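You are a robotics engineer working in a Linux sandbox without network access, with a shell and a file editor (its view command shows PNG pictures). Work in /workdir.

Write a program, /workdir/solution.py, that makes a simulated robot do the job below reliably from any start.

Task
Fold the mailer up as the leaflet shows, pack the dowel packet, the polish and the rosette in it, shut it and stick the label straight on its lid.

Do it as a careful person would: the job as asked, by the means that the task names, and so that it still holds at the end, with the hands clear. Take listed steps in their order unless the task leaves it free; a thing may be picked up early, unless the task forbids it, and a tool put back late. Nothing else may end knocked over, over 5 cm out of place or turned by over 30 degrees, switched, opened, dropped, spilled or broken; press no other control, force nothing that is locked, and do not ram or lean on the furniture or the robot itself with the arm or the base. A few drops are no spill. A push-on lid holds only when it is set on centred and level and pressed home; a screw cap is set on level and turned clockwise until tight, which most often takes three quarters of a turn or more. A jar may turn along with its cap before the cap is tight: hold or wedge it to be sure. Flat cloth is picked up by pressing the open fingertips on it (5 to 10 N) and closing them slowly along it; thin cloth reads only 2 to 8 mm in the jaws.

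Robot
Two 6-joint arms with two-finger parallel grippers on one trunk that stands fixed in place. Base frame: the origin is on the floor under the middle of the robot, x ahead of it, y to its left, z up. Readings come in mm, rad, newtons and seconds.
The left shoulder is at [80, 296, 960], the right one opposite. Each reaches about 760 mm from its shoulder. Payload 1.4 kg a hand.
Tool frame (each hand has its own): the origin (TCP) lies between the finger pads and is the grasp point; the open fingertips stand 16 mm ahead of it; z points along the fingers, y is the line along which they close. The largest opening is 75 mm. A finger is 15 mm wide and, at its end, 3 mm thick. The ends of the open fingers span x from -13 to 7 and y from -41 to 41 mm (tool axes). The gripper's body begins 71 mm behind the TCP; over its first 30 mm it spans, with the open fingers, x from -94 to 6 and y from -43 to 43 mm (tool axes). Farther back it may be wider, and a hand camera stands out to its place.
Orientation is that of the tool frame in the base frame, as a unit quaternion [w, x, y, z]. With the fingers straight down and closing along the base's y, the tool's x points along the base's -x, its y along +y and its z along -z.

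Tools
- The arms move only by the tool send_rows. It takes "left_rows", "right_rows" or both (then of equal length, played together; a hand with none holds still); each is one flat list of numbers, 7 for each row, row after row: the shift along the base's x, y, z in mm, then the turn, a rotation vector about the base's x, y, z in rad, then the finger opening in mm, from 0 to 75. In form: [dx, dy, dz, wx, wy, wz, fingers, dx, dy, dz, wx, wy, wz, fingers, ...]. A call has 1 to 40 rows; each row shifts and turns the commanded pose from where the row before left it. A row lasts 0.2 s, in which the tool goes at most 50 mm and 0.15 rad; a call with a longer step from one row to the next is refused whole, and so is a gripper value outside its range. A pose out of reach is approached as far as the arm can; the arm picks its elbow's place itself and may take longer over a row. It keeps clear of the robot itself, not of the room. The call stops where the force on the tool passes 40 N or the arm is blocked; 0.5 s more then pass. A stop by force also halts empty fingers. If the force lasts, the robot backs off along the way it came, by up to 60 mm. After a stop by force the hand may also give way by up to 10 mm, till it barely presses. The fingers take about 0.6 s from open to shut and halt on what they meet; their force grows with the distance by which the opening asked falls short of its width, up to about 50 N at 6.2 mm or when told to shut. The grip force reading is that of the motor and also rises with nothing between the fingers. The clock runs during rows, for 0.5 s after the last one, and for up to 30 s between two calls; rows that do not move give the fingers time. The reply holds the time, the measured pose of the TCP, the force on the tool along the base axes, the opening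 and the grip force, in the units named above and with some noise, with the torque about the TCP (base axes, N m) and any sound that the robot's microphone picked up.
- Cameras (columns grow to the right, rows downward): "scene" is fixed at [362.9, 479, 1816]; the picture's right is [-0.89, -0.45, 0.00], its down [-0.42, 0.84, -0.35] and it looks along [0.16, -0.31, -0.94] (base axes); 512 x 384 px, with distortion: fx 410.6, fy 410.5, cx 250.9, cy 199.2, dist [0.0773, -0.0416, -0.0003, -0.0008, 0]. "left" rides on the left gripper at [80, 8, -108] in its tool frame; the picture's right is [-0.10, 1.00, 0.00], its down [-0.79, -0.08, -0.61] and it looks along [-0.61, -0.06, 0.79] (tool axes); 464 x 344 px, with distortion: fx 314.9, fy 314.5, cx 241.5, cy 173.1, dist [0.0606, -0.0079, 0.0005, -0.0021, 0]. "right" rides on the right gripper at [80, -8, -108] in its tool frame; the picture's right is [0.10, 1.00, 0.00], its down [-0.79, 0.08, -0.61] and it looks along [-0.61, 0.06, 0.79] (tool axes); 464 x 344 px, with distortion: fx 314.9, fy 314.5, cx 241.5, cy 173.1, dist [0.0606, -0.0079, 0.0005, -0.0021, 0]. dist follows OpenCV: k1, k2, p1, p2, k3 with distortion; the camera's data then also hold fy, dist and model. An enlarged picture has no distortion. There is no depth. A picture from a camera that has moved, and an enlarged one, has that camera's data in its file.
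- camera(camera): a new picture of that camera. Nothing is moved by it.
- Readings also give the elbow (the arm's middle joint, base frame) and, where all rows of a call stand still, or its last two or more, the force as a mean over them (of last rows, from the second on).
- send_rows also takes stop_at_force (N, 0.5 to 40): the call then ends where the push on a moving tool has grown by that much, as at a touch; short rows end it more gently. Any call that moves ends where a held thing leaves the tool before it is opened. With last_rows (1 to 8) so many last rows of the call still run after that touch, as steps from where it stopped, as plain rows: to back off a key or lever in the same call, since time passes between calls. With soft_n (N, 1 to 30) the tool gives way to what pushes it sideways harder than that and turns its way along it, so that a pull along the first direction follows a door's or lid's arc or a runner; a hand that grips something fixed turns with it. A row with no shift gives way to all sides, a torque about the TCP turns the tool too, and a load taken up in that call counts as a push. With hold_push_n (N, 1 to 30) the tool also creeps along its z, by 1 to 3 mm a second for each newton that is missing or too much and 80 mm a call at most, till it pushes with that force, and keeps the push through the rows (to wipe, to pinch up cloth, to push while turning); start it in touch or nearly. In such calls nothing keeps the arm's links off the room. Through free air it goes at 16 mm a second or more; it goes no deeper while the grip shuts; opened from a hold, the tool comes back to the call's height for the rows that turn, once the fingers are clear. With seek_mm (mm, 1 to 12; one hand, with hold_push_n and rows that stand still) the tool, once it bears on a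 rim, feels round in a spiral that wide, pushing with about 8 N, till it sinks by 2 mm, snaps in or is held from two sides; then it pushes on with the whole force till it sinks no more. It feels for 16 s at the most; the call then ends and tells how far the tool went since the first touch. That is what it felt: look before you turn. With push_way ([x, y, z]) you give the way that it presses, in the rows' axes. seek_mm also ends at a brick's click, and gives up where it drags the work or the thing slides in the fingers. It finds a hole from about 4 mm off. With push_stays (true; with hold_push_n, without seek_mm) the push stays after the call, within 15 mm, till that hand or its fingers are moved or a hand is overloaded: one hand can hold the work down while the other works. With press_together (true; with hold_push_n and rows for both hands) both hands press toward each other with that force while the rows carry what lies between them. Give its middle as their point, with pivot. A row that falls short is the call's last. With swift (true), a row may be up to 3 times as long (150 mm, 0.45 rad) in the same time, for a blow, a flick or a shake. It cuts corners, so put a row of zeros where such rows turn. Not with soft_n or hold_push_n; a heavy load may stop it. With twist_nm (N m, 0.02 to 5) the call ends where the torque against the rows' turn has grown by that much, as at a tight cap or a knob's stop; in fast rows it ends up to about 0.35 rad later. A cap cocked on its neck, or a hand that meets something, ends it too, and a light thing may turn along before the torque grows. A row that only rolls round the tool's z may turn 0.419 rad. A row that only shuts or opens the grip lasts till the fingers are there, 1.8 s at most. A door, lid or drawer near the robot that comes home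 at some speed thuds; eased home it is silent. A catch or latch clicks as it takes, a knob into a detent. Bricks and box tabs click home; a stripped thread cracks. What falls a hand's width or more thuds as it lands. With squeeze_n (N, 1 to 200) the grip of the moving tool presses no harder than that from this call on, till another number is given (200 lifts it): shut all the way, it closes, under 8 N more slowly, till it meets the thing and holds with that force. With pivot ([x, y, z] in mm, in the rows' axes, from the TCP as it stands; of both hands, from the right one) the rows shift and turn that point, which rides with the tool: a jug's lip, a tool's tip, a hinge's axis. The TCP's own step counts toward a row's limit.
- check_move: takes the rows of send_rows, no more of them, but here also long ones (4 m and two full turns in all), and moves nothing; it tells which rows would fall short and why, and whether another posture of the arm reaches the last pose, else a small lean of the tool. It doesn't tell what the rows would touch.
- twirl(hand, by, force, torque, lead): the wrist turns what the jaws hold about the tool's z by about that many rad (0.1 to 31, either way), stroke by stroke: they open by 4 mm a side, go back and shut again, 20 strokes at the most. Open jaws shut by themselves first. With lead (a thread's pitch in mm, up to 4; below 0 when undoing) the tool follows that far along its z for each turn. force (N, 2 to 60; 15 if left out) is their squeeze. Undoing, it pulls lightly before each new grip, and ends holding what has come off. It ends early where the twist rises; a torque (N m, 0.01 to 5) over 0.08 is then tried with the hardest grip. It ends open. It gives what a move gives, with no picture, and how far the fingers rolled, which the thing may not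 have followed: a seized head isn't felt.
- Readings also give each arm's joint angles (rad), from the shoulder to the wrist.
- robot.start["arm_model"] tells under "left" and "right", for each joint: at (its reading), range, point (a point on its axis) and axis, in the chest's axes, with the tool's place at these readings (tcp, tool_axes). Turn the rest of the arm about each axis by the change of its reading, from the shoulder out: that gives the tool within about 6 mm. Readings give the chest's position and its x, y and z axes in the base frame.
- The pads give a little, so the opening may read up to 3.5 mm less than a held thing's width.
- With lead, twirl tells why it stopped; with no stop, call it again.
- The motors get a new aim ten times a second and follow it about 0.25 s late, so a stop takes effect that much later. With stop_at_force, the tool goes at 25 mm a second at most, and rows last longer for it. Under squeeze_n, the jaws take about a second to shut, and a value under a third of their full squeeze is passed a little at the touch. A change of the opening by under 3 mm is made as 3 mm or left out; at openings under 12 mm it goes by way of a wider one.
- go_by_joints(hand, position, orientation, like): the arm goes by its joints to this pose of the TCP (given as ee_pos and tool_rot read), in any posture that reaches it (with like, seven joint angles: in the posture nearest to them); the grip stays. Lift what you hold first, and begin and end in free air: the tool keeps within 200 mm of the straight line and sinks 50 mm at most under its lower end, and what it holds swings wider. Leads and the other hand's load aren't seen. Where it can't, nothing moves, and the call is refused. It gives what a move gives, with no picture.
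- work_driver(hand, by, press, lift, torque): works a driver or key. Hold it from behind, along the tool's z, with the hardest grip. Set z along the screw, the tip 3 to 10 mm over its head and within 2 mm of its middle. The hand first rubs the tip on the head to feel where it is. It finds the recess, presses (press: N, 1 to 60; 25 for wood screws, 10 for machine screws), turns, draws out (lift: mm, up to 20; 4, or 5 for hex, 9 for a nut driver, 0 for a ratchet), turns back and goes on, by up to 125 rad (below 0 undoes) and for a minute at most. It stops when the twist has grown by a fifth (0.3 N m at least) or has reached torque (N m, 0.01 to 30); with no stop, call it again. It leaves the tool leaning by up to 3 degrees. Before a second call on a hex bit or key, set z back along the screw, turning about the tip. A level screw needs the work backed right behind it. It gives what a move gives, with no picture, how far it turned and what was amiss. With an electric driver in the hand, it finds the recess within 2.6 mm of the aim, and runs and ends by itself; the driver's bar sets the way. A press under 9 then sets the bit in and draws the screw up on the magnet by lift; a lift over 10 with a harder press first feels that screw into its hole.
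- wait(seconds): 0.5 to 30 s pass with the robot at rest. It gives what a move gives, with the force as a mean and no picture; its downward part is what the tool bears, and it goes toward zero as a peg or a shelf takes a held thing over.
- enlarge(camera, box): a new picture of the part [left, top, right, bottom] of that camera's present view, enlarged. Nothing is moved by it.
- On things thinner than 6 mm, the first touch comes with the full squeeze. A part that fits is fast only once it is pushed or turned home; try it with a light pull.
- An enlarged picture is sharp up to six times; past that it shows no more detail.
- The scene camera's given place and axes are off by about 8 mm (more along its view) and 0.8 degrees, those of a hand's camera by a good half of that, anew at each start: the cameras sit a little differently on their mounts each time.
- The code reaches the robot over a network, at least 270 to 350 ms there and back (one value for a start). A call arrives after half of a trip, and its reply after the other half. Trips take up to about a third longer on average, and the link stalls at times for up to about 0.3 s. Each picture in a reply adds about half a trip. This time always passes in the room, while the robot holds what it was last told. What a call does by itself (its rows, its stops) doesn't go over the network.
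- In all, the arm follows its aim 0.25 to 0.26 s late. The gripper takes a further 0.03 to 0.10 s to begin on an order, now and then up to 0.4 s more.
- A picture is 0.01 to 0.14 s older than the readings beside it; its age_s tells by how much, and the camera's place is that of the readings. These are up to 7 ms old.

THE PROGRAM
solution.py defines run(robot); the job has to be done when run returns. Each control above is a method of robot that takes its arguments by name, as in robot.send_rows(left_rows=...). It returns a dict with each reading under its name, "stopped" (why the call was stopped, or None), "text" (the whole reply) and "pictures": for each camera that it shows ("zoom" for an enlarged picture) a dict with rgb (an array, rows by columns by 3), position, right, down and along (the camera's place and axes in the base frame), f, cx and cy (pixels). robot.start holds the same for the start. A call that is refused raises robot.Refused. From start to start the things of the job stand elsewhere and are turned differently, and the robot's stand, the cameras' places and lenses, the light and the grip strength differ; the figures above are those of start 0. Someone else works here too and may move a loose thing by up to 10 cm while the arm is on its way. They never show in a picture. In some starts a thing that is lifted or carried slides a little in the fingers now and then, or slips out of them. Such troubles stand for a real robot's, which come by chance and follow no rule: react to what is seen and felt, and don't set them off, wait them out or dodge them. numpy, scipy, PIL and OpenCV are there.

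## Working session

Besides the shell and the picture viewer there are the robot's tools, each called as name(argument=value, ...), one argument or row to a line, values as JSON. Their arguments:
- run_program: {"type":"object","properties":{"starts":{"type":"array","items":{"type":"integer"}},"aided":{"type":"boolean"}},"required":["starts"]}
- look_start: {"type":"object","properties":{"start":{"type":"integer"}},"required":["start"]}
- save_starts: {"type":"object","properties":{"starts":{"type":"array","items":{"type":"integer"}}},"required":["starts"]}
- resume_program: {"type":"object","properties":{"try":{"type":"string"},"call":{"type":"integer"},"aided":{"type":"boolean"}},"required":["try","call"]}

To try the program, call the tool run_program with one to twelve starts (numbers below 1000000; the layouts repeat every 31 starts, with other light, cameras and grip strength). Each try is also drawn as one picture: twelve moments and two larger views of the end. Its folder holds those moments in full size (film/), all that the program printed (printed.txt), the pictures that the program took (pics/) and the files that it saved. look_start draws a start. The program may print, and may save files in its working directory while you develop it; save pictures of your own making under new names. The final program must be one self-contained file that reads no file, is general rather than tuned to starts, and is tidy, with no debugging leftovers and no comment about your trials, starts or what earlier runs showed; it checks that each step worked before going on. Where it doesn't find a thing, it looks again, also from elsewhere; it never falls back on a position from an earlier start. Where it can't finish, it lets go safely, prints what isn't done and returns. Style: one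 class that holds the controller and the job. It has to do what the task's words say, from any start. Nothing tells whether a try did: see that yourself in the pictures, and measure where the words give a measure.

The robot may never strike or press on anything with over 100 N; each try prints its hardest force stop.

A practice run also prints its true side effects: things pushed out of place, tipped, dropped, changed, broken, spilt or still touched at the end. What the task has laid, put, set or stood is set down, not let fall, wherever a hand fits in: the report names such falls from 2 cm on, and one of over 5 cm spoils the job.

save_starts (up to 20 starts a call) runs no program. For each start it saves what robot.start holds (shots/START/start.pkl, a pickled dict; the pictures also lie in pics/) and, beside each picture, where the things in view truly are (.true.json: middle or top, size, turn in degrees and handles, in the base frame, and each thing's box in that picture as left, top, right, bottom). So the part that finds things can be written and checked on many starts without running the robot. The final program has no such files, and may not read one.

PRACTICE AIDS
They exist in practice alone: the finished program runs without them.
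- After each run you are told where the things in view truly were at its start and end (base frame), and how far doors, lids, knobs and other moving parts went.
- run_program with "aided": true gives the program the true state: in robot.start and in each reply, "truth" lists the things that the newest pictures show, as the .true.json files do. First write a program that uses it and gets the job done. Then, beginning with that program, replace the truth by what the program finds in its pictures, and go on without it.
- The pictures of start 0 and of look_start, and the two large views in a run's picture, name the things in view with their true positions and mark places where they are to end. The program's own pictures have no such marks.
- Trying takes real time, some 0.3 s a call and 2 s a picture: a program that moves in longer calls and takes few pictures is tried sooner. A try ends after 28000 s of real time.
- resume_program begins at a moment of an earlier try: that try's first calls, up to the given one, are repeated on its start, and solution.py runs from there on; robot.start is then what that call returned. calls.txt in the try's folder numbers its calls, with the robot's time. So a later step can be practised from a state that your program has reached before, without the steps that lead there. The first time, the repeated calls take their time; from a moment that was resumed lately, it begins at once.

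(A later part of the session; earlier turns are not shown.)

View /workdir/pics/leaf.png

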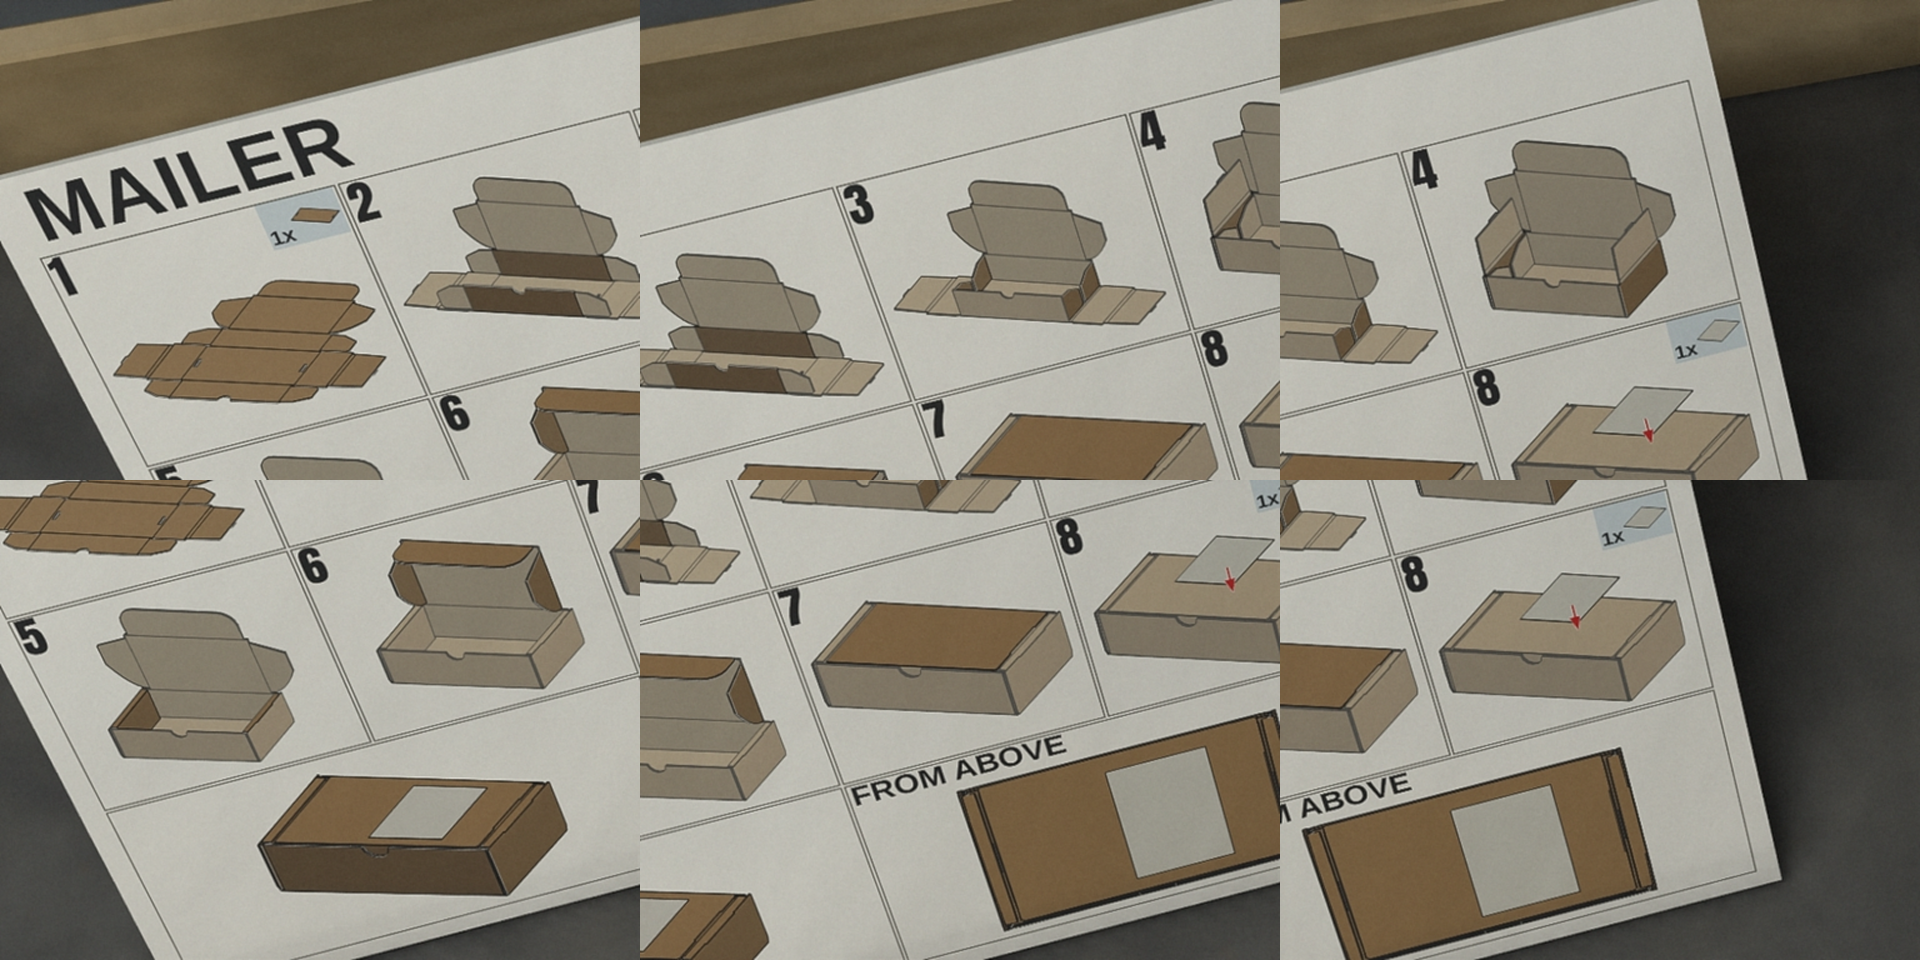

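View /workdir/runs/003_start2/film.png

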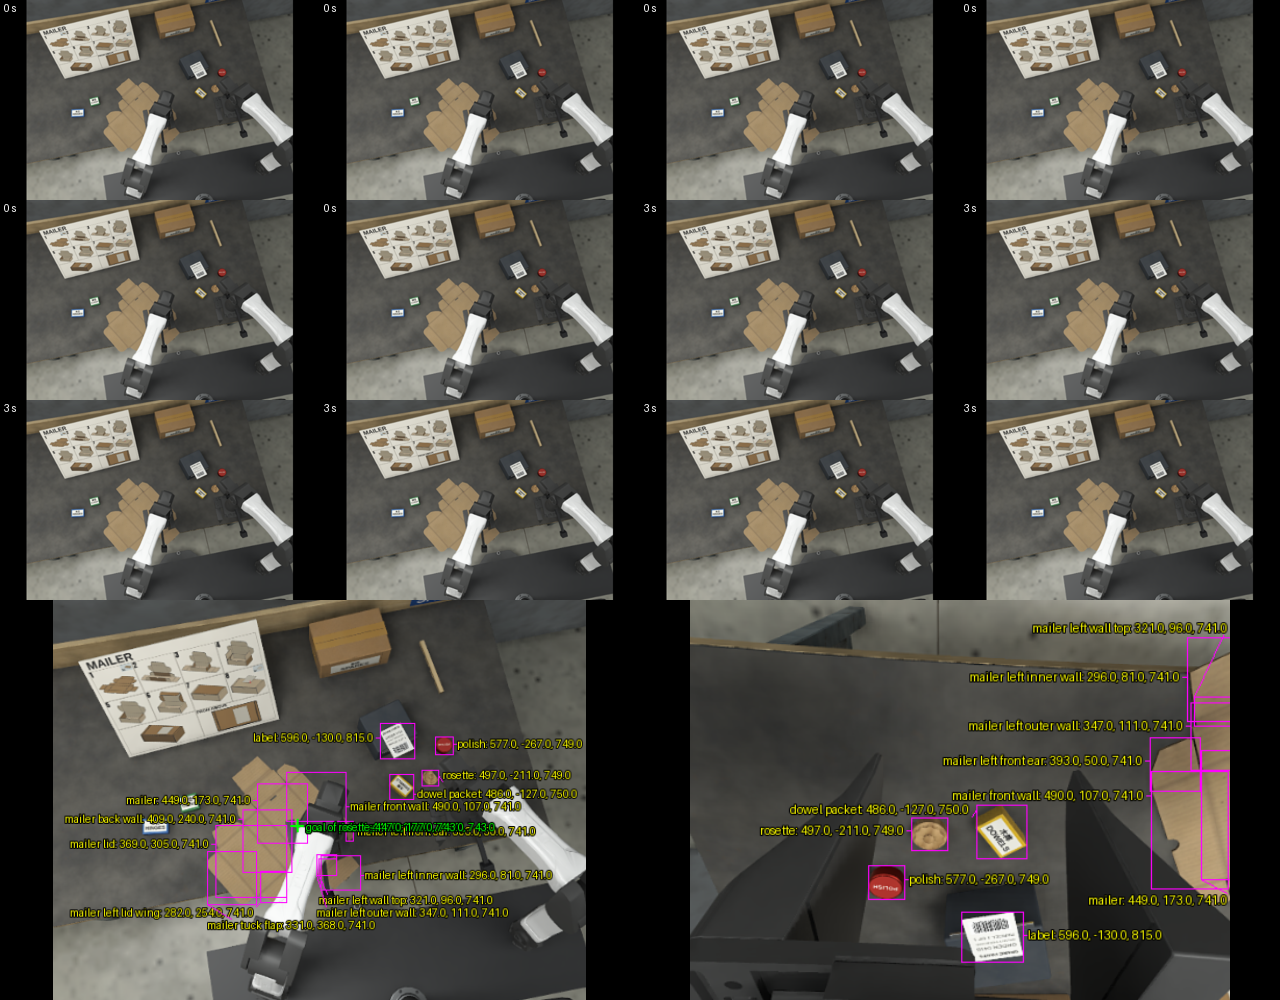

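```bash
cd /workdir; pip list 2>/dev/null | head -40; cat > solution.py <<'E'
import numpy as np, os, json, time
def proj(p,c):
    d=np.array(p,float)-c['position']; z=d@c['along']
    return np.array([c['cx']+c['f']*(d@c['right'])/z, c['cy']+c['f']*(d@c['down'])/z])
def run(robot):
    print(os.getcwd(), os.listdir('.'), [m for m in dir(robot) if not m.startswith('_')])
    c=robot.start['pictures']['scene']
    T={t['name']:t for t in robot.start['truth']}
    def zoom(p,w):
        u,v=proj(p,c); return robot.enlarge(camera='scene',box=[int(u-w/2),int(v-w*3/8),int(u+w/2),int(v+w*3/8)])
    zoom(np.array(T['mailer']['centre'])+[55,15,0],200)
    zoom(T['label']['centre'],86)
    zoom(np.array(robot.start['left_ee_pos'])+[0,0,70],128)
    t=time.time()
    r=robot.send_rows(left_rows=[0,0,0,0,0,0,75]*5)
    print(time.time()-t, r['text'], list(r.keys()))
    for k in range(3):
        t=time.time()
        r=robot.send_rows(left_rows=[10,10,-5,0,0,0,75]*5)
        print(time.time()-t, r['text'], list(r['pictures']))
    for k in range(3):
        r=robot.send_rows(left_rows=[0,0,0,0,0,0,75]*3)
        print(r['left_ee_pos'],r['left_tool_rot'],r['left_wrist_force'])
    for k in range(6):
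        r=robot.send_rows(left_rows=[0,0,1,0,0,0,75]*1)
        print(r['left_ee_pos'],r['left_tool_rot'],r['left_wrist_force'])
    r=robot.check_move(left_rows=[400,0,-200,0,0,0,75]); print(r['text'])
    r=robot.camera(camera='left'); print(r['text'], list(r.keys()))
E
```

```text
(no output)
```

run_program(
  starts=[6],
  aided=true,
)

```text
start 6: the program ran to its end; ended at 22 s after 18 calls; force stops 0; side effects: none; picture: runs/004_start6/film.png
truly, at the start (base frame, mm): mailer middle [479.0, 314.0, 741.0], turned -74.0 degrees; dowel packet middle [600.0, -232.0, 750.0], turned 17.0 degrees; mailer inside top [483.0, 315.0, 743.0], turned -74.0 degrees; polish middle [555.0, -124.0, 749.0], turned -49.0 degrees; rosette middle [458.0, -257.0, 749.0], turned -39.0 degrees; label middle [646.0, -66.0, 815.0], turned -76.0 degrees; mailer right front ear middle [438.0, 185.0, 741.0], turned to -0.0 degrees (shut 90.0, open 0.0); mailer front wall middle [405.0, 292.0, 741.0], turned to 0.0 degrees (shut 90.0, open 0.0); mailer right outer wall middle [513.0, 199.0, 741.0], turned to -0.0 degrees (shut 90.0, open 0.0); mailer right wall top middle [522.0, 170.0, 741.0], turned to -0.0 degrees (shut 90.0, open 0.0); mailer right inner wall middle [530.0, 143.0, 741.0], turned to 0.0 degrees (shut 90.0, open 0.0); mailer left front ear middle [374.0, 400.0, 741.0], turned to -0.0 degrees (shut 90.0, open 0.0); mailer right back ear middle [585.0, 228.0, 741.0], turned to 0.0 degrees (shut 90.0, open 0.0); mailer back wall middle [554.0, 336.0, 741.0], turned to -0.0 degrees (shut 90.0, open 0.0); mailer left outer wall middle [445.0, 429.0, 741.0], turned to -0.0 degrees (shut 90.0, open 0.0); mailer left wall top middle [437.0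, 458.0, 741.0], turned to -0.0 degrees (shut 90.0, open 0.0)
truly, at the end (base frame, mm): mailer middle [479.0, 314.0, 741.0], turned -74.0 degrees; dowel packet middle [600.0, -232.0, 750.0], turned 17.0 degrees; mailer inside top [483.0, 315.0, 743.0], turned -74.0 degrees; polish middle [555.0, -124.0, 749.0], turned -49.0 degrees; rosette middle [458.0, -257.0, 749.0], turned -39.0 degrees; mailer front wall middle [405.0, 292.0, 741.0], turned to 0.0 degrees (shut 90.0, open 0.0); mailer right front ear middle [438.0, 185.0, 741.0], turned to -0.0 degrees (shut 90.0, open 0.0); mailer right outer wall middle [513.0, 199.0, 741.0], turned to -0.0 degrees (shut 90.0, open 0.0); mailer back wall middle [554.0, 336.0, 741.0], turned to -0.0 degrees (shut 90.0, open 0.0); mailer right wall top middle [522.0, 170.0, 741.0], turned to -0.0 degrees (shut 90.0, open 0.0); mailer left front ear middle [374.0, 400.0, 741.0], turned to -0.0 degrees (shut 90.0, open 0.0); mailer right back ear middle [585.0, 228.0, 741.0], turned to 0.0 degrees (shut 90.0, open 0.0); mailer left outer wall middle [445.0, 429.0, 741.0], turned to -0.0 degrees (shut 90.0, open 0.0); mailer right inner wall middle [530.0, 143.0, 741.0], turned to 0.0 degrees (shut 90.0, open 0.0); mailer left back ear middle [521.0, 443.0, 741.0], turned to 0.0 degrees (shut 90.0, open 0.0); mailer left wall top middle [437.0, 458.0, 741.0], turned to -0.0 degrees (shut 90.0, open 0.0)
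truly, parts that move: mailer right front ear turns from 90 (shut) to 0 (open) degrees: -0 at the start, -0 to -0 on the way, -0 at the end; mailer front wall turns from 90 (shut) to 0 (open) degrees: 0 at the start, 0 to 0 on the way, 0 at the end; mailer right outer wall turns from 90 (shut) to 0 (open) degrees: -0 at the start, -0 to -0 on the way, -0 at the end; mailer right wall top turns from 90 (shut) to 0 (open) degrees: -0 at the start, -0 to -0 on the way, -0 at the end; mailer right inner wall turns from 90 (shut) to 0 (open) degrees: 0 at the start, 0 to 0 on the way, 0 at the end; mailer left front ear turns from 90 (shut) to 0 (open) degrees: -0 at the start, -0 to -0 on the way, -0 at the end; mailer right back ear turns from 90 (shut) to 0 (open) degrees: 0 at the start, 0 to 0 on the way, 0 at the end; mailer back wall turns from 90 (shut) to 0 (open) degrees: -0 at the start, -0 to -0 on the way, -0 at the end
n: [0.0, -0.1, 959.9]
chest axes: [[1.0, 0.0, 0.0], [0.0, 1.0, 0.0], [0.0, 0.0, 1.0]] []
1.4394867420196533 time: 7.4
left_ee_pos: [397.6, 235.0, 906.4]
left_tool_rot: [-0.003, 0.0, 1.0, 0.005]
left_wrist_force: [-1.3, 1.1, -0.5]
left_moment: [0.01, 0.04, 0.0]
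left_gripper_width: 75.0
left_grip_force: 0.0
left_joint angles: [0.173, 0.476, 0.0, 1.527, 1.145, 1.58, 0.173]
left_elbow: [199.1, 276.1, 1195.1]
right_ee_pos: [339.2, -503.4, 953.9]
right_tool_rot: [0.001, 0.008, 1.0, -0.007]
right_wrist_force: [-0.4, 0.1, 0.8]
right_moment: [0.01, -0.01, -0.01]
right_gripper_width: 75.0
right_grip_force: 0.0
right_joint angles: [-0.559, 0.421, 0.0, 1.417, 1.295, 1.583, -0.543]
right_elbow: [169.0, -368.0, 1200.8]
left joints allow a turn about the tool's z of: [2.269, -1.92]
chest position: [0.0, -0.1, 959.9]
chest axes: [[1.0, 0.0, 0.0], [0.0, 1.0, 0.0], [0.0, 0.0, 1.0]] []
1.3768236637115479 time: 9.2
left_ee_pos: [454.0, 284.1, 883.6]
left_tool_rot: [0.008, 0.001, 1.0, 0.005]
left_wrist_force: [-2.6, 0.2, -0.8]
left_moment: [-0.01, 0.0, -0.02]
left_gripper_width: 75.0
left_grip_force: 0.0
left_joint angles: [0.04, 0.679, 0.0, 1.295, 1.154, 1.581, 0.038]
left_elbow: [245.9, 292.1, 1164.8]
right_ee_pos: [339.2, -503.5, 953.9]
right_tool_rot: [0.001, 0.008, 1.0, -0.007]
right_wrist_force: [0.0, 0.2, 0.4]
right_moment: [-0.01, 0.0, -0.03]
right_gripper_width: 75.0
right_grip_force: 0.1
right_joint angles: [-0.559, 0.421, 0.0, 1.417, 1.295, 1.583, -0.543]
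right_elbow: [169.0, -368.0, 1200.8]
left joints allow a turn about the tool's z of: [2.094, -2.094]
chest position: [0.0, -0.1, 959.9]
chest axes: [[1.0, 0.0, 0.0], [0.0, 1.0, 0.0], [0.0, 0.0, 1.0]] []
[454.3, 284.6, 883.7] [0.008, 0.004, 1.0, 0.005] [-2.6, 0.5, -0.6]
[454.5, 284.9, 883.8] [0.008, 0.004, 1.0, 0.005] [-2.6, 0.0, 0.2]
[454.7, 285.0, 883.8] [0.008, 0.004, 1.0, 0.005] [-3.2, -0.4, -0.2]
[454.9, 284.6, 884.4] [0.009, 0.004, 1.0, 0.005] [-2.4, 0.9, -0.1]
[454.6, 284.7, 884.5] [0.008, 0.004, 1.0, 0.005] [-3.3, 0.5, -0.4]
[455.0, 284.6, 885.7] [0.009, 0.004, 1.0, 0.005] [-2.6, -0.7, -0.9]
[454.8, 284.7, 885.8] [0.008, 0.004, 1.0, 0.005] [-1.9, 0.4, 0.6]
[454.6, 284.7, 885.9] [0.008, 0.004, 1.0, 0.005] [-0.8, -0.4, -0.5]
[454.3, 285.0, 886.0] [0.007, 0.004, 1.0, 0.005] [-2.1, -1.0, -0.2]
left hand would fall short: row 1 (row 1: joint 4 at its end (1 is at the shoulder); short by 353.0 mm and 0.0 rad; no clear posture reaches the last pose from here)
taken ['stopped', 'text', 'taken', 'truth', 'pictures']
```

```bash
cd /workdir; d=$(ls -d runs/*|tail -1); echo $d; cat $d/printed.txt; cat $d/calls.txt; ls $d/pics
```

```text
runs/004_start6
/workdir/runs/004_start6 ['.link', 'solution.py', 'printed.txt', 'pics'] ['Refused', 'start']
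1.5924525260925293 time: 3.6
left_ee_pos: [305.7, 134.8, 953.5]
left_tool_rot: [0.003, 0.006, 1.0, 0.001]
left_wrist_force: [-0.4, -0.2, 0.1]
left_mean force: [-0.01, -0.11, -0.11]
left_moment: [0.0, 0.0, -0.01]
left_gripper_width: 75.0
left_grip_force: 0.2
left_joint angles: [0.522, 0.236, 0.0, 1.665, 1.237, 1.574, 0.51]
left_elbow: [130.9, 259.0, 1216.9]
right_ee_pos: [339.3, -503.4, 953.9]
right_tool_rot: [0.001, 0.008, 1.0, -0.007]
right_wrist_force: [0.2, 0.1, 0.8]
right_mean force: [0.21, 0.0, 0.21]
right_moment: [-0.03, 0.02, 0.02]
right_gripper_width: 75.0
right_grip_force: 0.1
right_joint angles: [-0.559, 0.421, 0.0, 1.417, 1.295, 1.583, -0.543]
right_elbow: [169.0, -368.0, 1200.8]
left joints allow a turn about the tool's z of: [2.618, -1.571]
chest position: [0.0, -0.1, 959.9]
chest axes: [[1.0, 0.0, 0.0], [0.0, 1.0, 0.0], [0.0, 0.0, 1.0]] ['stopped', 'text', 'time', 'left_ee_pos', 'left_tool_rot', 'left_wrist_force', 'left_mean force', 'left_moment', 'left_gripper_width', 'left_grip_force', 'left_joint angles', 'left_elbow', 'right_ee_pos', 'right_tool_rot', 'right_wrist_force', 'right_mean force', 'right_moment', 'right_gripper_width', 'right_grip_force', 'right_joint angles', 'right_elbow', "left joints allow a turn about the tool's z of", 'chest position', 'chest axes', 'truth', 'pictures']
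1.3662090301513672 time: 5.5
left_ee_pos: [347.1, 185.6, 928.9]
left_tool_rot: [-0.004, -0.001, 1.0, 0.005]
left_wrist_force: [-1.6, 0.5, -0.9]
left_moment: [0.0, -0.01, -0.01]
left_gripper_width: 75.0
left_grip_force: 0.0
left_joint angles: [0.335, 0.325, 0.0, 1.651, 1.178, 1.578, 0.337]
left_elbow: [159.1, 266.0, 1210.1]
right_ee_pos: [339.2, -503.5, 953.9]
right_tool_rot: [0.001, 0.008, 1.0, -0.007]
right_wrist_force: [0.2, -0.4, 0.3]
right_moment: [0.01, 0.02, -0.02]
right_gripper_width: 75.0
right_grip_force: 0.0
right_joint angles: [-0.559, 0.421, 0.0, 1.417, 1.295, 1.583, -0.543]
right_elbow: [169.0, -368.0, 1200.8]
left joints allow a turn about the tool's z of: [2.443, -1.745]
chest position: [0.0, -0.1, 959.9]
chest axes: [[1.0, 0.0, 0.0], [0.0, 1.0, 0.0], [0.0, 0.0, 1.0]] []
1.4394867420196533 time: 7.4
left_ee_pos: [397.6, 235.0, 906.4]
left_tool_rot: [-0.003, 0.0, 1.0, 0.005]
left_wrist_force: [-1.3, 1.1, -0.5]
left_moment: [0.01, 0.04, 0.0]
left_gripper_width: 75.0
left_grip_force: 0.0
left_joint angles: [0.173, 0.476, 0.0, 1.527, 1.145, 1.58, 0.173]
left_elbow: [199.1, 276.1, 1195.1]
right_ee_pos: [339.2, -503.4, 953.9]
right_tool_rot: [0.001, 0.008, 1.0, -0.007]
right_wrist_force: [-0.4, 0.1, 0.8]
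right_moment: [0.01, -0.01, -0.01]
right_gripper_width: 75.0
right_grip_force: 0.0
right_joint angles: [-0.559, 0.421, 0.0, 1.417, 1.295, 1.583, -0.543]
right_elbow: [169.0, -368.0, 1200.8]
left joints allow a turn about the tool's z of: [2.269, -1.92]
chest position: [0.0, -0.1, 959.9]
chest axes: [[1.0, 0.0, 0.0], [0.0, 1.0, 0.0], [0.0, 0.0, 1.0]] []
1.3768236637115479 time: 9.2
left_ee_pos: [454.0, 284.1, 883.6]
left_tool_rot: [0.008, 0.001, 1.0, 0.005]
left_wrist_force: [-2.6, 0.2, -0.8]
left_moment: [-0.01, 0.0, -0.02]
left_gripper_width: 75.0
left_grip_force: 0.0
left_joint angles: [0.04, 0.679, 0.0, 1.295, 1.154, 1.581, 0.038]
left_elbow: [245.9, 292.1, 1164.8]
right_ee_pos: [339.2, -503.5, 953.9]
right_tool_rot: [0.001, 0.008, 1.0, -0.007]
right_wrist_force: [0.0, 0.2, 0.4]
right_moment: [-0.01, 0.0, -0.03]
right_gripper_width: 75.0
right_grip_force: 0.1
right_joint angles: [-0.559, 0.421, 0.0, 1.417, 1.295, 1.583, -0.543]
right_elbow: [169.0, -368.0, 1200.8]
left joints allow a turn about the tool's z of: [2.094, -2.094]
chest position: [0.0, -0.1, 959.9]
chest axes: [[1.0, 0.0, 0.0], [0.0, 1.0, 0.0], [0.0, 0.0, 1.0]] []
[454.3, 284.6, 883.7] [0.008, 0.004, 1.0, 0.005] [-2.6, 0.5, -0.6]
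[454.5, 284.9, 883.8] [0.008, 0.004, 1.0, 0.005] [-2.6, 0.0, 0.2]
[454.7, 285.0, 883.8] [0.008, 0.004, 1.0, 0.005] [-3.2, -0.4, -0.2]
[454.9, 284.6, 884.4] [0.009, 0.004, 1.0, 0.005] [-2.4, 0.9, -0.1]
[454.6, 284.7, 884.5] [0.008, 0.004, 1.0, 0.005] [-3.3, 0.5, -0.4]
[455.0, 284.6, 885.7] [0.009, 0.004, 1.0, 0.005] [-2.6, -0.7, -0.9]
[454.8, 284.7, 885.8] [0.008, 0.004, 1.0, 0.005] [-1.9, 0.4, 0.6]
[454.6, 284.7, 885.9] [0.008, 0.004, 1.0, 0.005] [-0.8, -0.4, -0.5]
[454.3, 285.0, 886.0] [0.007, 0.004, 1.0, 0.005] [-2.1, -1.0, -0.2]
left hand would fall short: row 1 (row 1: joint 4 at its end (1 is at the shoulder); short by 353.0 mm and 0.0 rad; no clear posture reaches the last pose from here)
taken ['stopped', 'text', 'taken', 'truth', 'pictures']
1 0.2 s enlarge
2 0.8 s enlarge
3 1.3 s enlarge
4 3.6 s send_rows
5 5.5 s send_rows
6 7.4 s send_rows
7 9.2 s send_rows
8 10.8 s send_rows
9 12.3 s send_rows
10 13.8 s send_rows
11 15.0 s send_rows
12 16.0 s send_rows
13 17.2 s send_rows
14 18.3 s send_rows
15 19.4 s send_rows
16 20.6 s send_rows
17 20.9 s check_move
18 21.3 s camera
000_left.json
000_left.png
000_right.json
000_right.png
000_scene.json
000_scene.png
001_zoom.json
001_zoom.png
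002_zoom.json
002_zoom.png
003_zoom.json
003_zoom.png
021_left.json
021_left.png
```

```bash
cd /workdir; python3 -c "
import cv2,numpy as np
d='runs/004_start6/pics/'
ims=[cv2.imread(d+f) for f in ['001_zoom.png','002_zoom.png','003_zoom.png','021_left.png']]
ims=[cv2.resize(i,(800,600),interpolation=cv2.INTER_CUBIC) for i in ims]
cv2.imwrite('pics/a.png',np.vstack([np.hstack(ims[:2]),np.hstack(ims[2:])]))
"; python3 - <<'E'
import json,numpy as np
# part geometry in the mailer frame
P={}
for i in range(31):
    T={}
    for c in ('scene','left','right'):
        for t in json.load(open(f'/workdir/shots/{i}/pics/000_{c}.true.json'))['things']: T[t['name']]=t
    if 'mailer inside' not in T: continue
    a=np.radians(T['mailer inside']['yaw']);R=np.array([[np.cos(a),np.sin(a)],[-np.sin(a),np.cos(a)]]);c=np.array(T['mailer']['centre'][:2])
    for n,t in T.items():
        if 'pivot' in t:
            P.setdefault(n,[]).append(np.r_[R@(np.array(t['pivot'][:2])-c),R@(np.array(t['centre'][:2])-c),R@(np.array(t.get('handles',[t['centre']])[0][:2])-c)])
for n,v in sorted(P.items()): print(n,len(v),np.round(np.mean(v,0),1),np.round(np.std(v,0).max(),1))
E
```

```text
mailer back wall 29 [ 0.1 51.6 -0.  78.2 -0.  78.2] 0.6
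mailer front wall 28 [  0.1 -51.7   0.1 -77.8   0.1 -77.8] 0.5
mailer left back ear 6 [ -89.5   79.  -111.8   76.6 -129.3   73. ] 0.8
mailer left front ear 24 [ -89.8  -78.9 -112.1  -76.8 -129.3  -72.9] 0.8
mailer left inner wall 5 [-153.1   -0.  -178.7   -0.  -196.8   -0.3] 0.8
mailer left lid wing 4 [ -81.5  152.9 -100.8  155.4 -117.8  165.9] 0.8
mailer left outer wall 24 [-9.32e+01 -1.00e-01 -1.20e+02 -2.00e-01 -1.20e+02 -2.00e-01] 0.8
mailer left wall top 17 [-1.462e+02 -1.000e-01 -1.499e+02 -1.000e-01 -1.499e+02 -1.000e-01] 0.8
mailer lid 8 [ -0.2 104.6  -0.5 154.5  -0.5 154.5] 0.9
mailer right back ear 25 [ 89.8  78.8 112.1  76.8 129.3  72.9] 0.7
mailer right front ear 26 [ 89.9 -78.7 112.4 -76.4 129.4 -72.8] 0.7
mailer right inner wall 24 [153.2   0.2 178.9   0.2 197.2   0.3] 1.0
mailer right lid wing 12 [ 81.6 152.9 101.  155.4 117.8 166.1] 1.2
mailer right outer wall 28 [9.33e+01 0.00e+00 1.20e+02 1.00e-01 1.20e+02 1.00e-01] 0.6
mailer right wall top 26 [1.463e+02 1.000e-01 1.498e+02 1.000e-01 1.498e+02 1.000e-01] 0.9
mailer tuck flap 5 [ 0.000e+00  2.040e+02 -1.000e-01  2.272e+02  2.000e-01  2.421e+02] 1.2
```

View /workdir/pics/a.png

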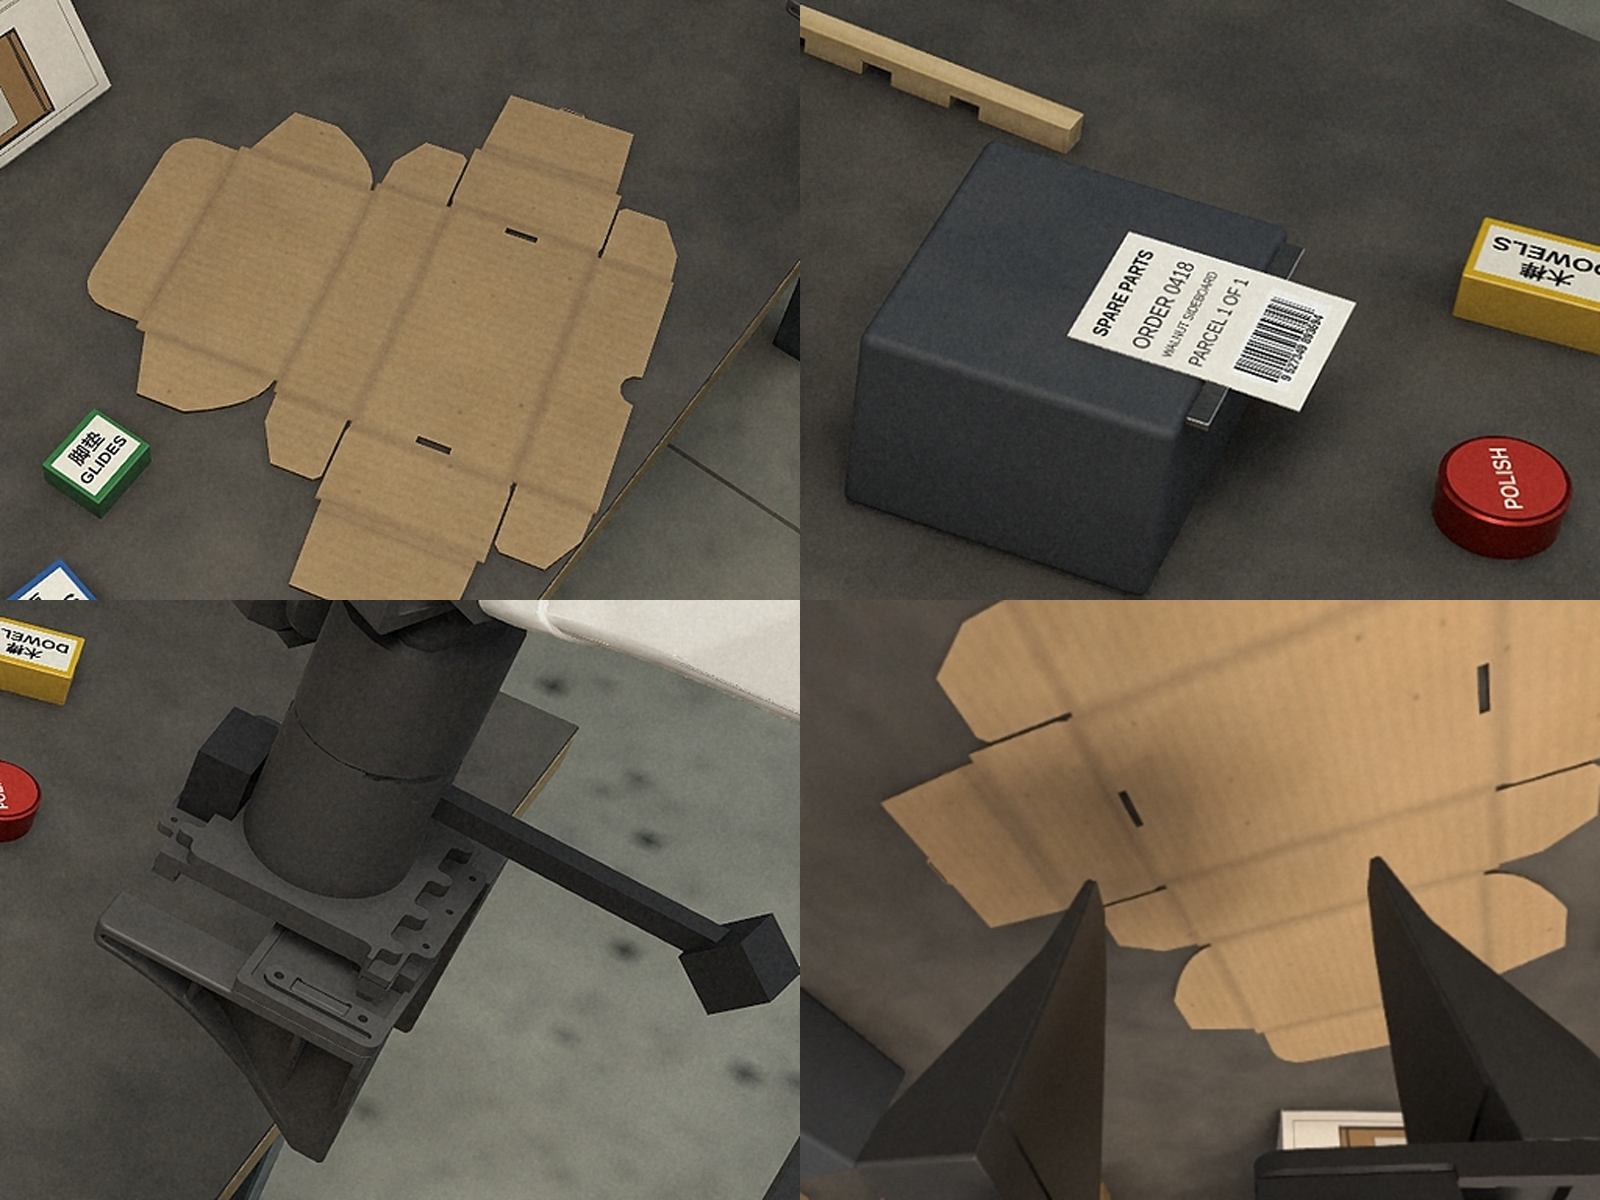

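```bash
cd /workdir; mkdir -p dev state; cat > dev/lib.py <<'E'
import numpy as np, os, json, time, pickle, cv2
from scipy.spatial.transform import Rotation as Rot
def q2R(q): return Rot.from_quat([q[1],q[2],q[3],q[0]]).as_matrix()
def R2q(R):
    q=Rot.from_matrix(R).as_quat(); return [q[3],q[0],q[1],q[2]]
def rv(v): return Rot.from_rotvec(np.asarray(v,float)).as_matrix()
def lg(R): return Rot.from_matrix(R).as_rotvec()
def Rx(d): return rv([np.radians(d),0,0])
def Ry(d): return rv([0,np.radians(d),0])
def Rz(d): return rv([0,0,np.radians(d)])
DOWN=np.diag([-1.,1,-1])
def A(*a): return np.array(a,float)
def camR(c): return np.array([c['right'],c['down'],c['along']],float).T
def camK(c): return np.array([[c['f'],0,c['cx']],[0,c.get('fy',c['f']),c['cy']],[0,0,1.]])
def camD(c): return np.array(c.get('dist',np.zeros(5)),float)
def proj(P,c):
    P=np.asarray(P,float); d=(P.reshape(-1,3)-c['position'])@camR(c)
    uv,_=cv2.projectPoints(d,np.zeros(3),np.zeros(3),camK(c),camD(c))
    return uv.reshape(P.shape[:-1]+(2,))
def unproj(uv,c,z):
    uv=np.asarray(uv,float); n=cv2.undistortPoints(uv.reshape(-1,1,2),camK(c),camD(c)).reshape(-1,2)
    d=np.c_[n,np.ones(len(n))]@camR(c).T; p=np.array(c['position'],float)
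    return (p+d*((z-p[2])/d[:,2:3])).reshape(uv.shape[:-1]+(3,))
def loadpic(f):
    c=json.load(open(f[:-4]+'.json')); c['rgb']=cv2.imread(f)[:,:,::-1].copy(); c['position']=np.array(c['position']); return c
class Kin:
    def __init__(s,m):
        k=[0,1,3,4,5,6]
        s.at=np.array(m['at'])[k]; s.rng=np.array(m['range'])[k]; s.pt=np.array(m['point'])[k]+[0,0,960]; s.ax=np.array(m['axis'])[k]
        s.ax/=np.linalg.norm(s.ax,axis=1)[:,None]
        s.p=np.array(m['tcp'])+[0,0,960]; s.R=Rot.from_matrix(np.array(m['tool_axes']).T).as_matrix()
    def fk(s,q,full=False):
        R=np.eye(3);t=np.zeros(3);P=[];X=[]
        for i in range(6):
            P.append(R@s.pt[i]+t);X.append(R@s.ax[i])
            a=q[i]-s.at[i];k=s.ax[i];K=np.array([[0,-k[2],k[1]],[k[2],0,-k[0]],[-k[1],k[0],0]])
            Q=np.eye(3)+np.sin(a)*K+(1-np.cos(a))*K@K
            t=t+R@(s.pt[i]-Q@s.pt[i]);R=R@Q
        p=R@s.p+t;R=R@s.R
        if not full: return p,R
        P=np.array(P);X=np.array(X)
        return p,R,np.vstack([np.cross(X,p-P).T,X.T]),P
    def ik(s,p,R,q=None,n=60):
        q=s.at.copy() if q is None else np.array(q,float)
        W=np.r_[1,1,1,200,200,200.]
        for _ in range(n):
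            p1,R1,J,_=s.fk(q,True);e=np.r_[p-p1,lg(R@R1.T)]*W
            if np.linalg.norm(e)<.05:break
            J=J*W[:,None];d=np.linalg.solve(J.T@J+25*np.eye(6),J.T@e);d*=min(1,.4/np.abs(d).max())
            q=np.clip(q+d,s.rng[:,0],s.rng[:,1])
        return q,np.linalg.norm(e)
class Bot:
    def __init__(s,robot,resume=None):
        s.rb=robot;s.r=robot.start;s.n=0;s.f=open('log.txt','w');s.truth={}
        s.cmd={h:[np.array(s.r[h+'_ee_pos'],float),q2R(s.r[h+'_tool_rot']),75.] for h in('left','right')} if not resume else None
        s.mem={}
        if resume:
            d=pickle.load(open(f'/workdir/runs/{resume[0]}/st_{resume[1]}.pkl','rb'));s.cmd=d['cmd'];s.n=resume[1];s.mem=d['mem'];s.r=d['r'];s.truth=d['truth']
        else: s.mem['start']={k:v for k,v in robot.start.items()}
        s.kin={h:Kin(s.mem['start']['arm_model'][h]) for h in('left','right')}
        s.upd(robot.start)
    def upd(s,r):
        for t in r.get('truth') or []: s.truth[t['name']]=t
        if 'left_ee_pos' in r: s.r=r
    def log(s,*a):
        print(f'[{s.n}]',*[np.round(x,1).tolist() if isinstance(x,(np.ndarray,float)) else x for x in a],file=s.f,flush=True)
    def mark(s,name=''):
        pickle.dump(dict(cmd=s.cmd,mem=s.mem,r=s.r,truth=s.truth),open(f'st_{s.n}.pkl','wb'));s.log('MARK',name)
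    def call(s,name,**k):
        r=getattr(s.rb,name)(**k);s.n+=1;s.upd(r)
        if r.get('stopped'): s.log('STOPPED',r['stopped'])
        for l in r['text'].split('\n'):
            if 'sound' in l or 'hear' in l: s.log('SOUND',l)
        return r
    def pos(s,h): return np.array(s.r[h+'_ee_pos'],float)
    def rot(s,h): return q2R(s.r[h+'_tool_rot'])
    def force(s,h): return np.array(s.r[h+'_wrist_force'],float)
    def q(s,h): return np.array(s.r[h+'_joint angles'],float)[[0,1,3,4,5,6]]
    def rows(s,h,way,v=30,w=.12):
        p,R,g=s.cmd[h];out=[]
        for wp in way:
            p1=p if wp[0] is None else np.array(wp[0],float);R1=R if len(wp)<2 or wp[1] is None else wp[1];g1=g if len(wp)<3 or wp[2] is None else wp[2]
            d=p1-p;a=lg(R1@R.T);n=max(1,int(np.ceil(max(np.linalg.norm(d)/v,np.linalg.norm(a)/w)-1e-6)),wp[3] if len(wp)>3 else 1)
            out+=[list(d/n)+list(a/n)+[float(g1)]]*n;p,R,g=p1,R1,g1
        s.cmd[h]=[p,R,g];return out
    def go(s,left=None,right=None,v=30,w=.12,**k):
        rows={h:s.rows(h,way,v,w) for h,way in(('left',left),('right',right)) if way}
        n=max(map(len,rows.values()))
        for h in rows: rows[h]+=[[0]*6+[float(s.cmd[h][2])]]*(n-len(rows[h]))
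        for i in range(0,n,40):
            r=s.call('send_rows',**{h+'_rows':[float(x) for row in v_[i:i+40] for x in row] for h,v_ in rows.items()},**k)
            if r['stopped']:
                for h in rows: s.cmd[h][:2]=s.pos(h),s.rot(h)
                break
        return r
    def mv(s,h,*way,**k): return s.go(**{h:list(way)},**k)
    def pic(s,cam,name=None):
        c=s.call('camera',camera=cam)['pictures'][cam]
        if name: s.save(c,name)
        return c
    def save(s,c,name):
        cv2.imwrite(name+'.png',c['rgb'][:,:,::-1]);json.dump({k:(v.tolist() if isinstance(v,np.ndarray) else v) for k,v in c.items() if k!='rgb'}|{'read':{k:v for k,v in s.r.items() if k.startswith(('left_','right_'))}},open(name+'.json','w'))
    def zoom(s,p,mm,name=None):
        c=s.mem['start']['pictures']['scene'];u,v=proj(p,c);w=max(86,mm*c['f']/np.linalg.norm(p-c['position']))
        u=np.clip(u,w/2,512-w/2);v=np.clip(v,w*3/8,384-w*3/8)
        c=s.call('enlarge',camera='scene',box=[int(u-w/2),int(v-w*3/8),int(u+w/2),int(v+w*3/8)])['pictures']['zoom']
        if name: s.save(c,name)
        return c
    def angles(s,r=None):
        T=s.truth.values() if r is None else r['truth']
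        return {''.join(w[0] for w in t['name'].split()[1:]):int(t['now']) for t in T if 'now' in t}
    def st(s,h,tag=''):
        s.log(tag,h[0],'p',s.pos(h),'err',s.pos(h)-s.cmd[h][0],'rerr',np.degrees(lg(s.rot(h)@s.cmd[h][1].T)),'F',s.force(h),'g',s.r[h+'_gripper_width'])
E
cat > dev/mont.py <<'E'
import sys,cv2,numpy as np,glob,os
# mont.py run pattern cols width
d=sorted(glob.glob('/workdir/runs/*'))[-1] if sys.argv[1]=='-' else glob.glob(f'/workdir/runs/{sys.argv[1]}*')[0]
fs=[f for p in sys.argv[2].split(',') for f in sorted(glob.glob(d+'/'+p+'.png'))];n=int(sys.argv[3]);w=int(sys.argv[4])
ims=[]
for f in fs:
    i=cv2.resize(cv2.imread(f),(w,w*3//4),interpolation=cv2.INTER_AREA if w<464 else cv2.INTER_CUBIC)
    i=(255*(i/255.)**.75).astype(np.uint8)
    cv2.putText(i,os.path.basename(f)[:-4],(3,14),0,.5,(0,255,255),1);ims.append(i)
while len(ims)%n: ims.append(ims[0]*0)
cv2.imwrite('/workdir/pics/a.png',np.vstack([np.hstack(ims[i:i+n]) for i in range(0,len(ims),n)]))
print(d,len(fs))
E
cat > solution.py <<'E'
import sys; sys.path.insert(0,'/workdir/dev')
from lib import *
def run(robot):
    b=Bot(robot)
    m=b.truth['mailer'];c=np.array(m['centre']);R=Rz(b.truth['mailer inside']['yaw'])
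    for i,p in enumerate([(-130,-30),(130,-30),(0,-30),(-70,90),(70,90),(-60,200),(60,200)]):
        b.zoom(c+R@A(*p,0),230,f'b{i}')
    b.zoom(c+R@A(0,60,0),560,'ball')
    # gripper profiles, seen from the scene camera
    cam=robot.start['pictures']['scene']['position']
    p=A(520,200,1000);v=(p-cam)/np.linalg.norm(p-cam)
    z=A(1,0,0);z-=v*(z@v);z/=np.linalg.norm(z)
    R1=np.array([v*-1,np.cross(z,-v),z]).T
    b.mv('left',(p,Ry(-45)@DOWN),(p,R1 if R1[2,0]<0 else R1@Rz(180)));b.st('left')
    for k,(a,g) in enumerate([(0,75),(0,0),(90,0),(90,75),(45,75)]):
        b.mv('left',(p,(R1 if R1[2,0]<0 else R1@Rz(180))@Rz(a),g,4));b.st('left')
        b.zoom(b.pos('left')+b.rot('left')@A(-15,0,-70),260,f'g{k}')
        if k<2:b.pic('left',f'h{k}')
E
```

```text
(no output)
```

run_program(
  starts=[6],
  aided=true,
)

```text
start 6: the program ran to its end; ended at 26 s after 21 calls; force stops 0; side effects: none; picture: runs/005_start6/film.png
truly, at the start (base frame, mm): mailer middle [479.0, 314.0, 741.0], turned -74.0 degrees; dowel packet middle [600.0, -232.0, 750.0], turned 17.0 degrees; mailer inside top [483.0, 315.0, 743.0], turned -74.0 degrees; polish middle [555.0, -124.0, 749.0], turned -49.0 degrees; rosette middle [458.0, -257.0, 749.0], turned -39.0 degrees; label middle [646.0, -66.0, 815.0], turned -76.0 degrees; mailer right front ear middle [438.0, 185.0, 741.0], turned to -0.0 degrees (shut 90.0, open 0.0); mailer front wall middle [405.0, 292.0, 741.0], turned to 0.0 degrees (shut 90.0, open 0.0); mailer right outer wall middle [513.0, 199.0, 741.0], turned to -0.0 degrees (shut 90.0, open 0.0); mailer right wall top middle [522.0, 170.0, 741.0], turned to -0.0 degrees (shut 90.0, open 0.0); mailer right inner wall middle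 [530.0, 143.0, 741.0], turned to 0.0 degrees (shut 90.0, open 0.0); mailer left front ear middle [374.0, 400.0, 741.0], turned to -0.0 degrees (shut 90.0, open 0.0); mailer right back ear middle [585.0, 228.0, 741.0], turned to 0.0 degrees (shut 90.0, open 0.0); mailer back wall middle [554.0, 336.0, 741.0], turned to -0.0 degrees (shut 90.0, open 0.0); mailer left outer wall middle [445.0, 429.0, 741.0], turned to -0.0 degrees (shut 90.0, open 0.0); mailer left wall top middle [437.0, 458.0, 741.0], turned to -0.0 degrees (shut 90.0, open 0.0)
truly, at the end (base frame, mm): mailer middle [479.0, 314.0, 741.0], turned -74.0 degrees; dowel packet middle [600.0, -232.0, 750.0], turned 17.0 degrees; mailer inside top [483.0, 315.0, 743.0], turned -74.0 degrees; polish middle [555.0, -124.0, 749.0], turned -49.0 degrees; rosette middle [458.0, -257.0, 749.0], turned -39.0 degrees; label middle [646.0, -66.0, 815.0], turned -76.0 degrees; mailer right outer wall middle [513.0, 199.0, 741.0], turned to -0.0 degrees (shut 90.0, open 0.0); mailer right wall top middle [522.0, 170.0, 741.0], turned to -0.0 degrees (shut 90.0, open 0.0); mailer right inner wall middle [530.0, 143.0, 741.0], turned to 0.0 degrees (shut 90.0, open 0.0); mailer right front ear middle [438.0, 185.0, 741.0], turned to -0.0 degrees (shut 90.0, open 0.0); mailer right back ear middle [585.0, 228.0, 741.0], turned to 0.0 degrees (shut 90.0, open 0.0); mailer front wall middle [405.0, 292.0, 741.0], turned to 0.0 degrees (shut 90.0, open 0.0); mailer back wall middle [554.0, 336.0, 741.0], turned to -0.0 degrees (shut 90.0, open 0.0); mailer right lid wing middle [657.0, 261.0, 741.0], turned to 0.0 degrees (shut 90.0, open 0.0); mailer lid middle [627.0, 358.0, 741.0], turned to -0.0 degrees (shut 90.0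, open 0.0); mailer left outer wall middle [445.0, 429.0, 741.0], turned to -0.0 degrees (shut 90.0, open 0.0)
truly, parts that move: mailer right front ear turns from 90 (shut) to 0 (open) degrees: -0 at the start, -0 to -0 on the way, -0 at the end; mailer front wall turns from 90 (shut) to 0 (open) degrees: 0 at the start, 0 to 0 on the way, 0 at the end; mailer right outer wall turns from 90 (shut) to 0 (open) degrees: -0 at the start, -0 to -0 on the way, -0 at the end; mailer right wall top turns from 90 (shut) to 0 (open) degrees: -0 at the start, -0 to -0 on the way, -0 at the end; mailer right inner wall turns from 90 (shut) to 0 (open) degrees: 0 at the start, 0 to 0 on the way, 0 at the end; mailer left front ear turns from 90 (shut) to 0 (open) degrees: -0 at the start, -0 to -0 on the way, -0 at the end; mailer right back ear turns from 90 (shut) to 0 (open) degrees: 0 at the start, 0 to 0 on the way, 0 at the end; mailer back wall turns from 90 (shut) to 0 (open) degrees: -0 at the start, -0 to -0 on the way, -0 at the end
```

```bash
cd /workdir; cat $(ls -d runs/*|tail -1)/log.txt; python3 dev/mont.py - 'g?,h1' 3 640
```

```text
[9]  l p [523.4, 199.4, 1003.0] err [3.4, -0.6, 3.0] rerr [2.7, 4.1, -1.6] F [0.1, 0.3, 0.6] g 75.0
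[10]  l p [522.9, 200.2, 1008.6] err [2.9, 0.2, 8.6] rerr [2.0, 2.7, -1.3] F [0.4, -0.6, 0.2] g 75.0
[13]  l p [522.7, 199.9, 1008.7] err [2.7, -0.1, 8.7] rerr [2.1, 2.6, -1.5] F [1.0, 0.4, 0.8] g 0.0
[16]  l p [519.7, 202.0, 1000.8] err [-0.3, 2.0, 0.8] rerr [-0.5, 2.7, 2.0] F [-1.6, 1.9, 0.9] g 0.0
[18]  l p [519.6, 203.0, 1002.2] err [-0.4, 3.0, 2.2] rerr [1.0, 3.1, 2.8] F [-0.9, 1.1, 1.4] g 75.0
[20]  l p [521.1, 199.6, 998.0] err [1.1, -0.4, -2.0] rerr [2.8, 3.8, 2.4] F [0.7, -0.8, -1.3] g 75.0
/workdir/runs/005_start6 6
```

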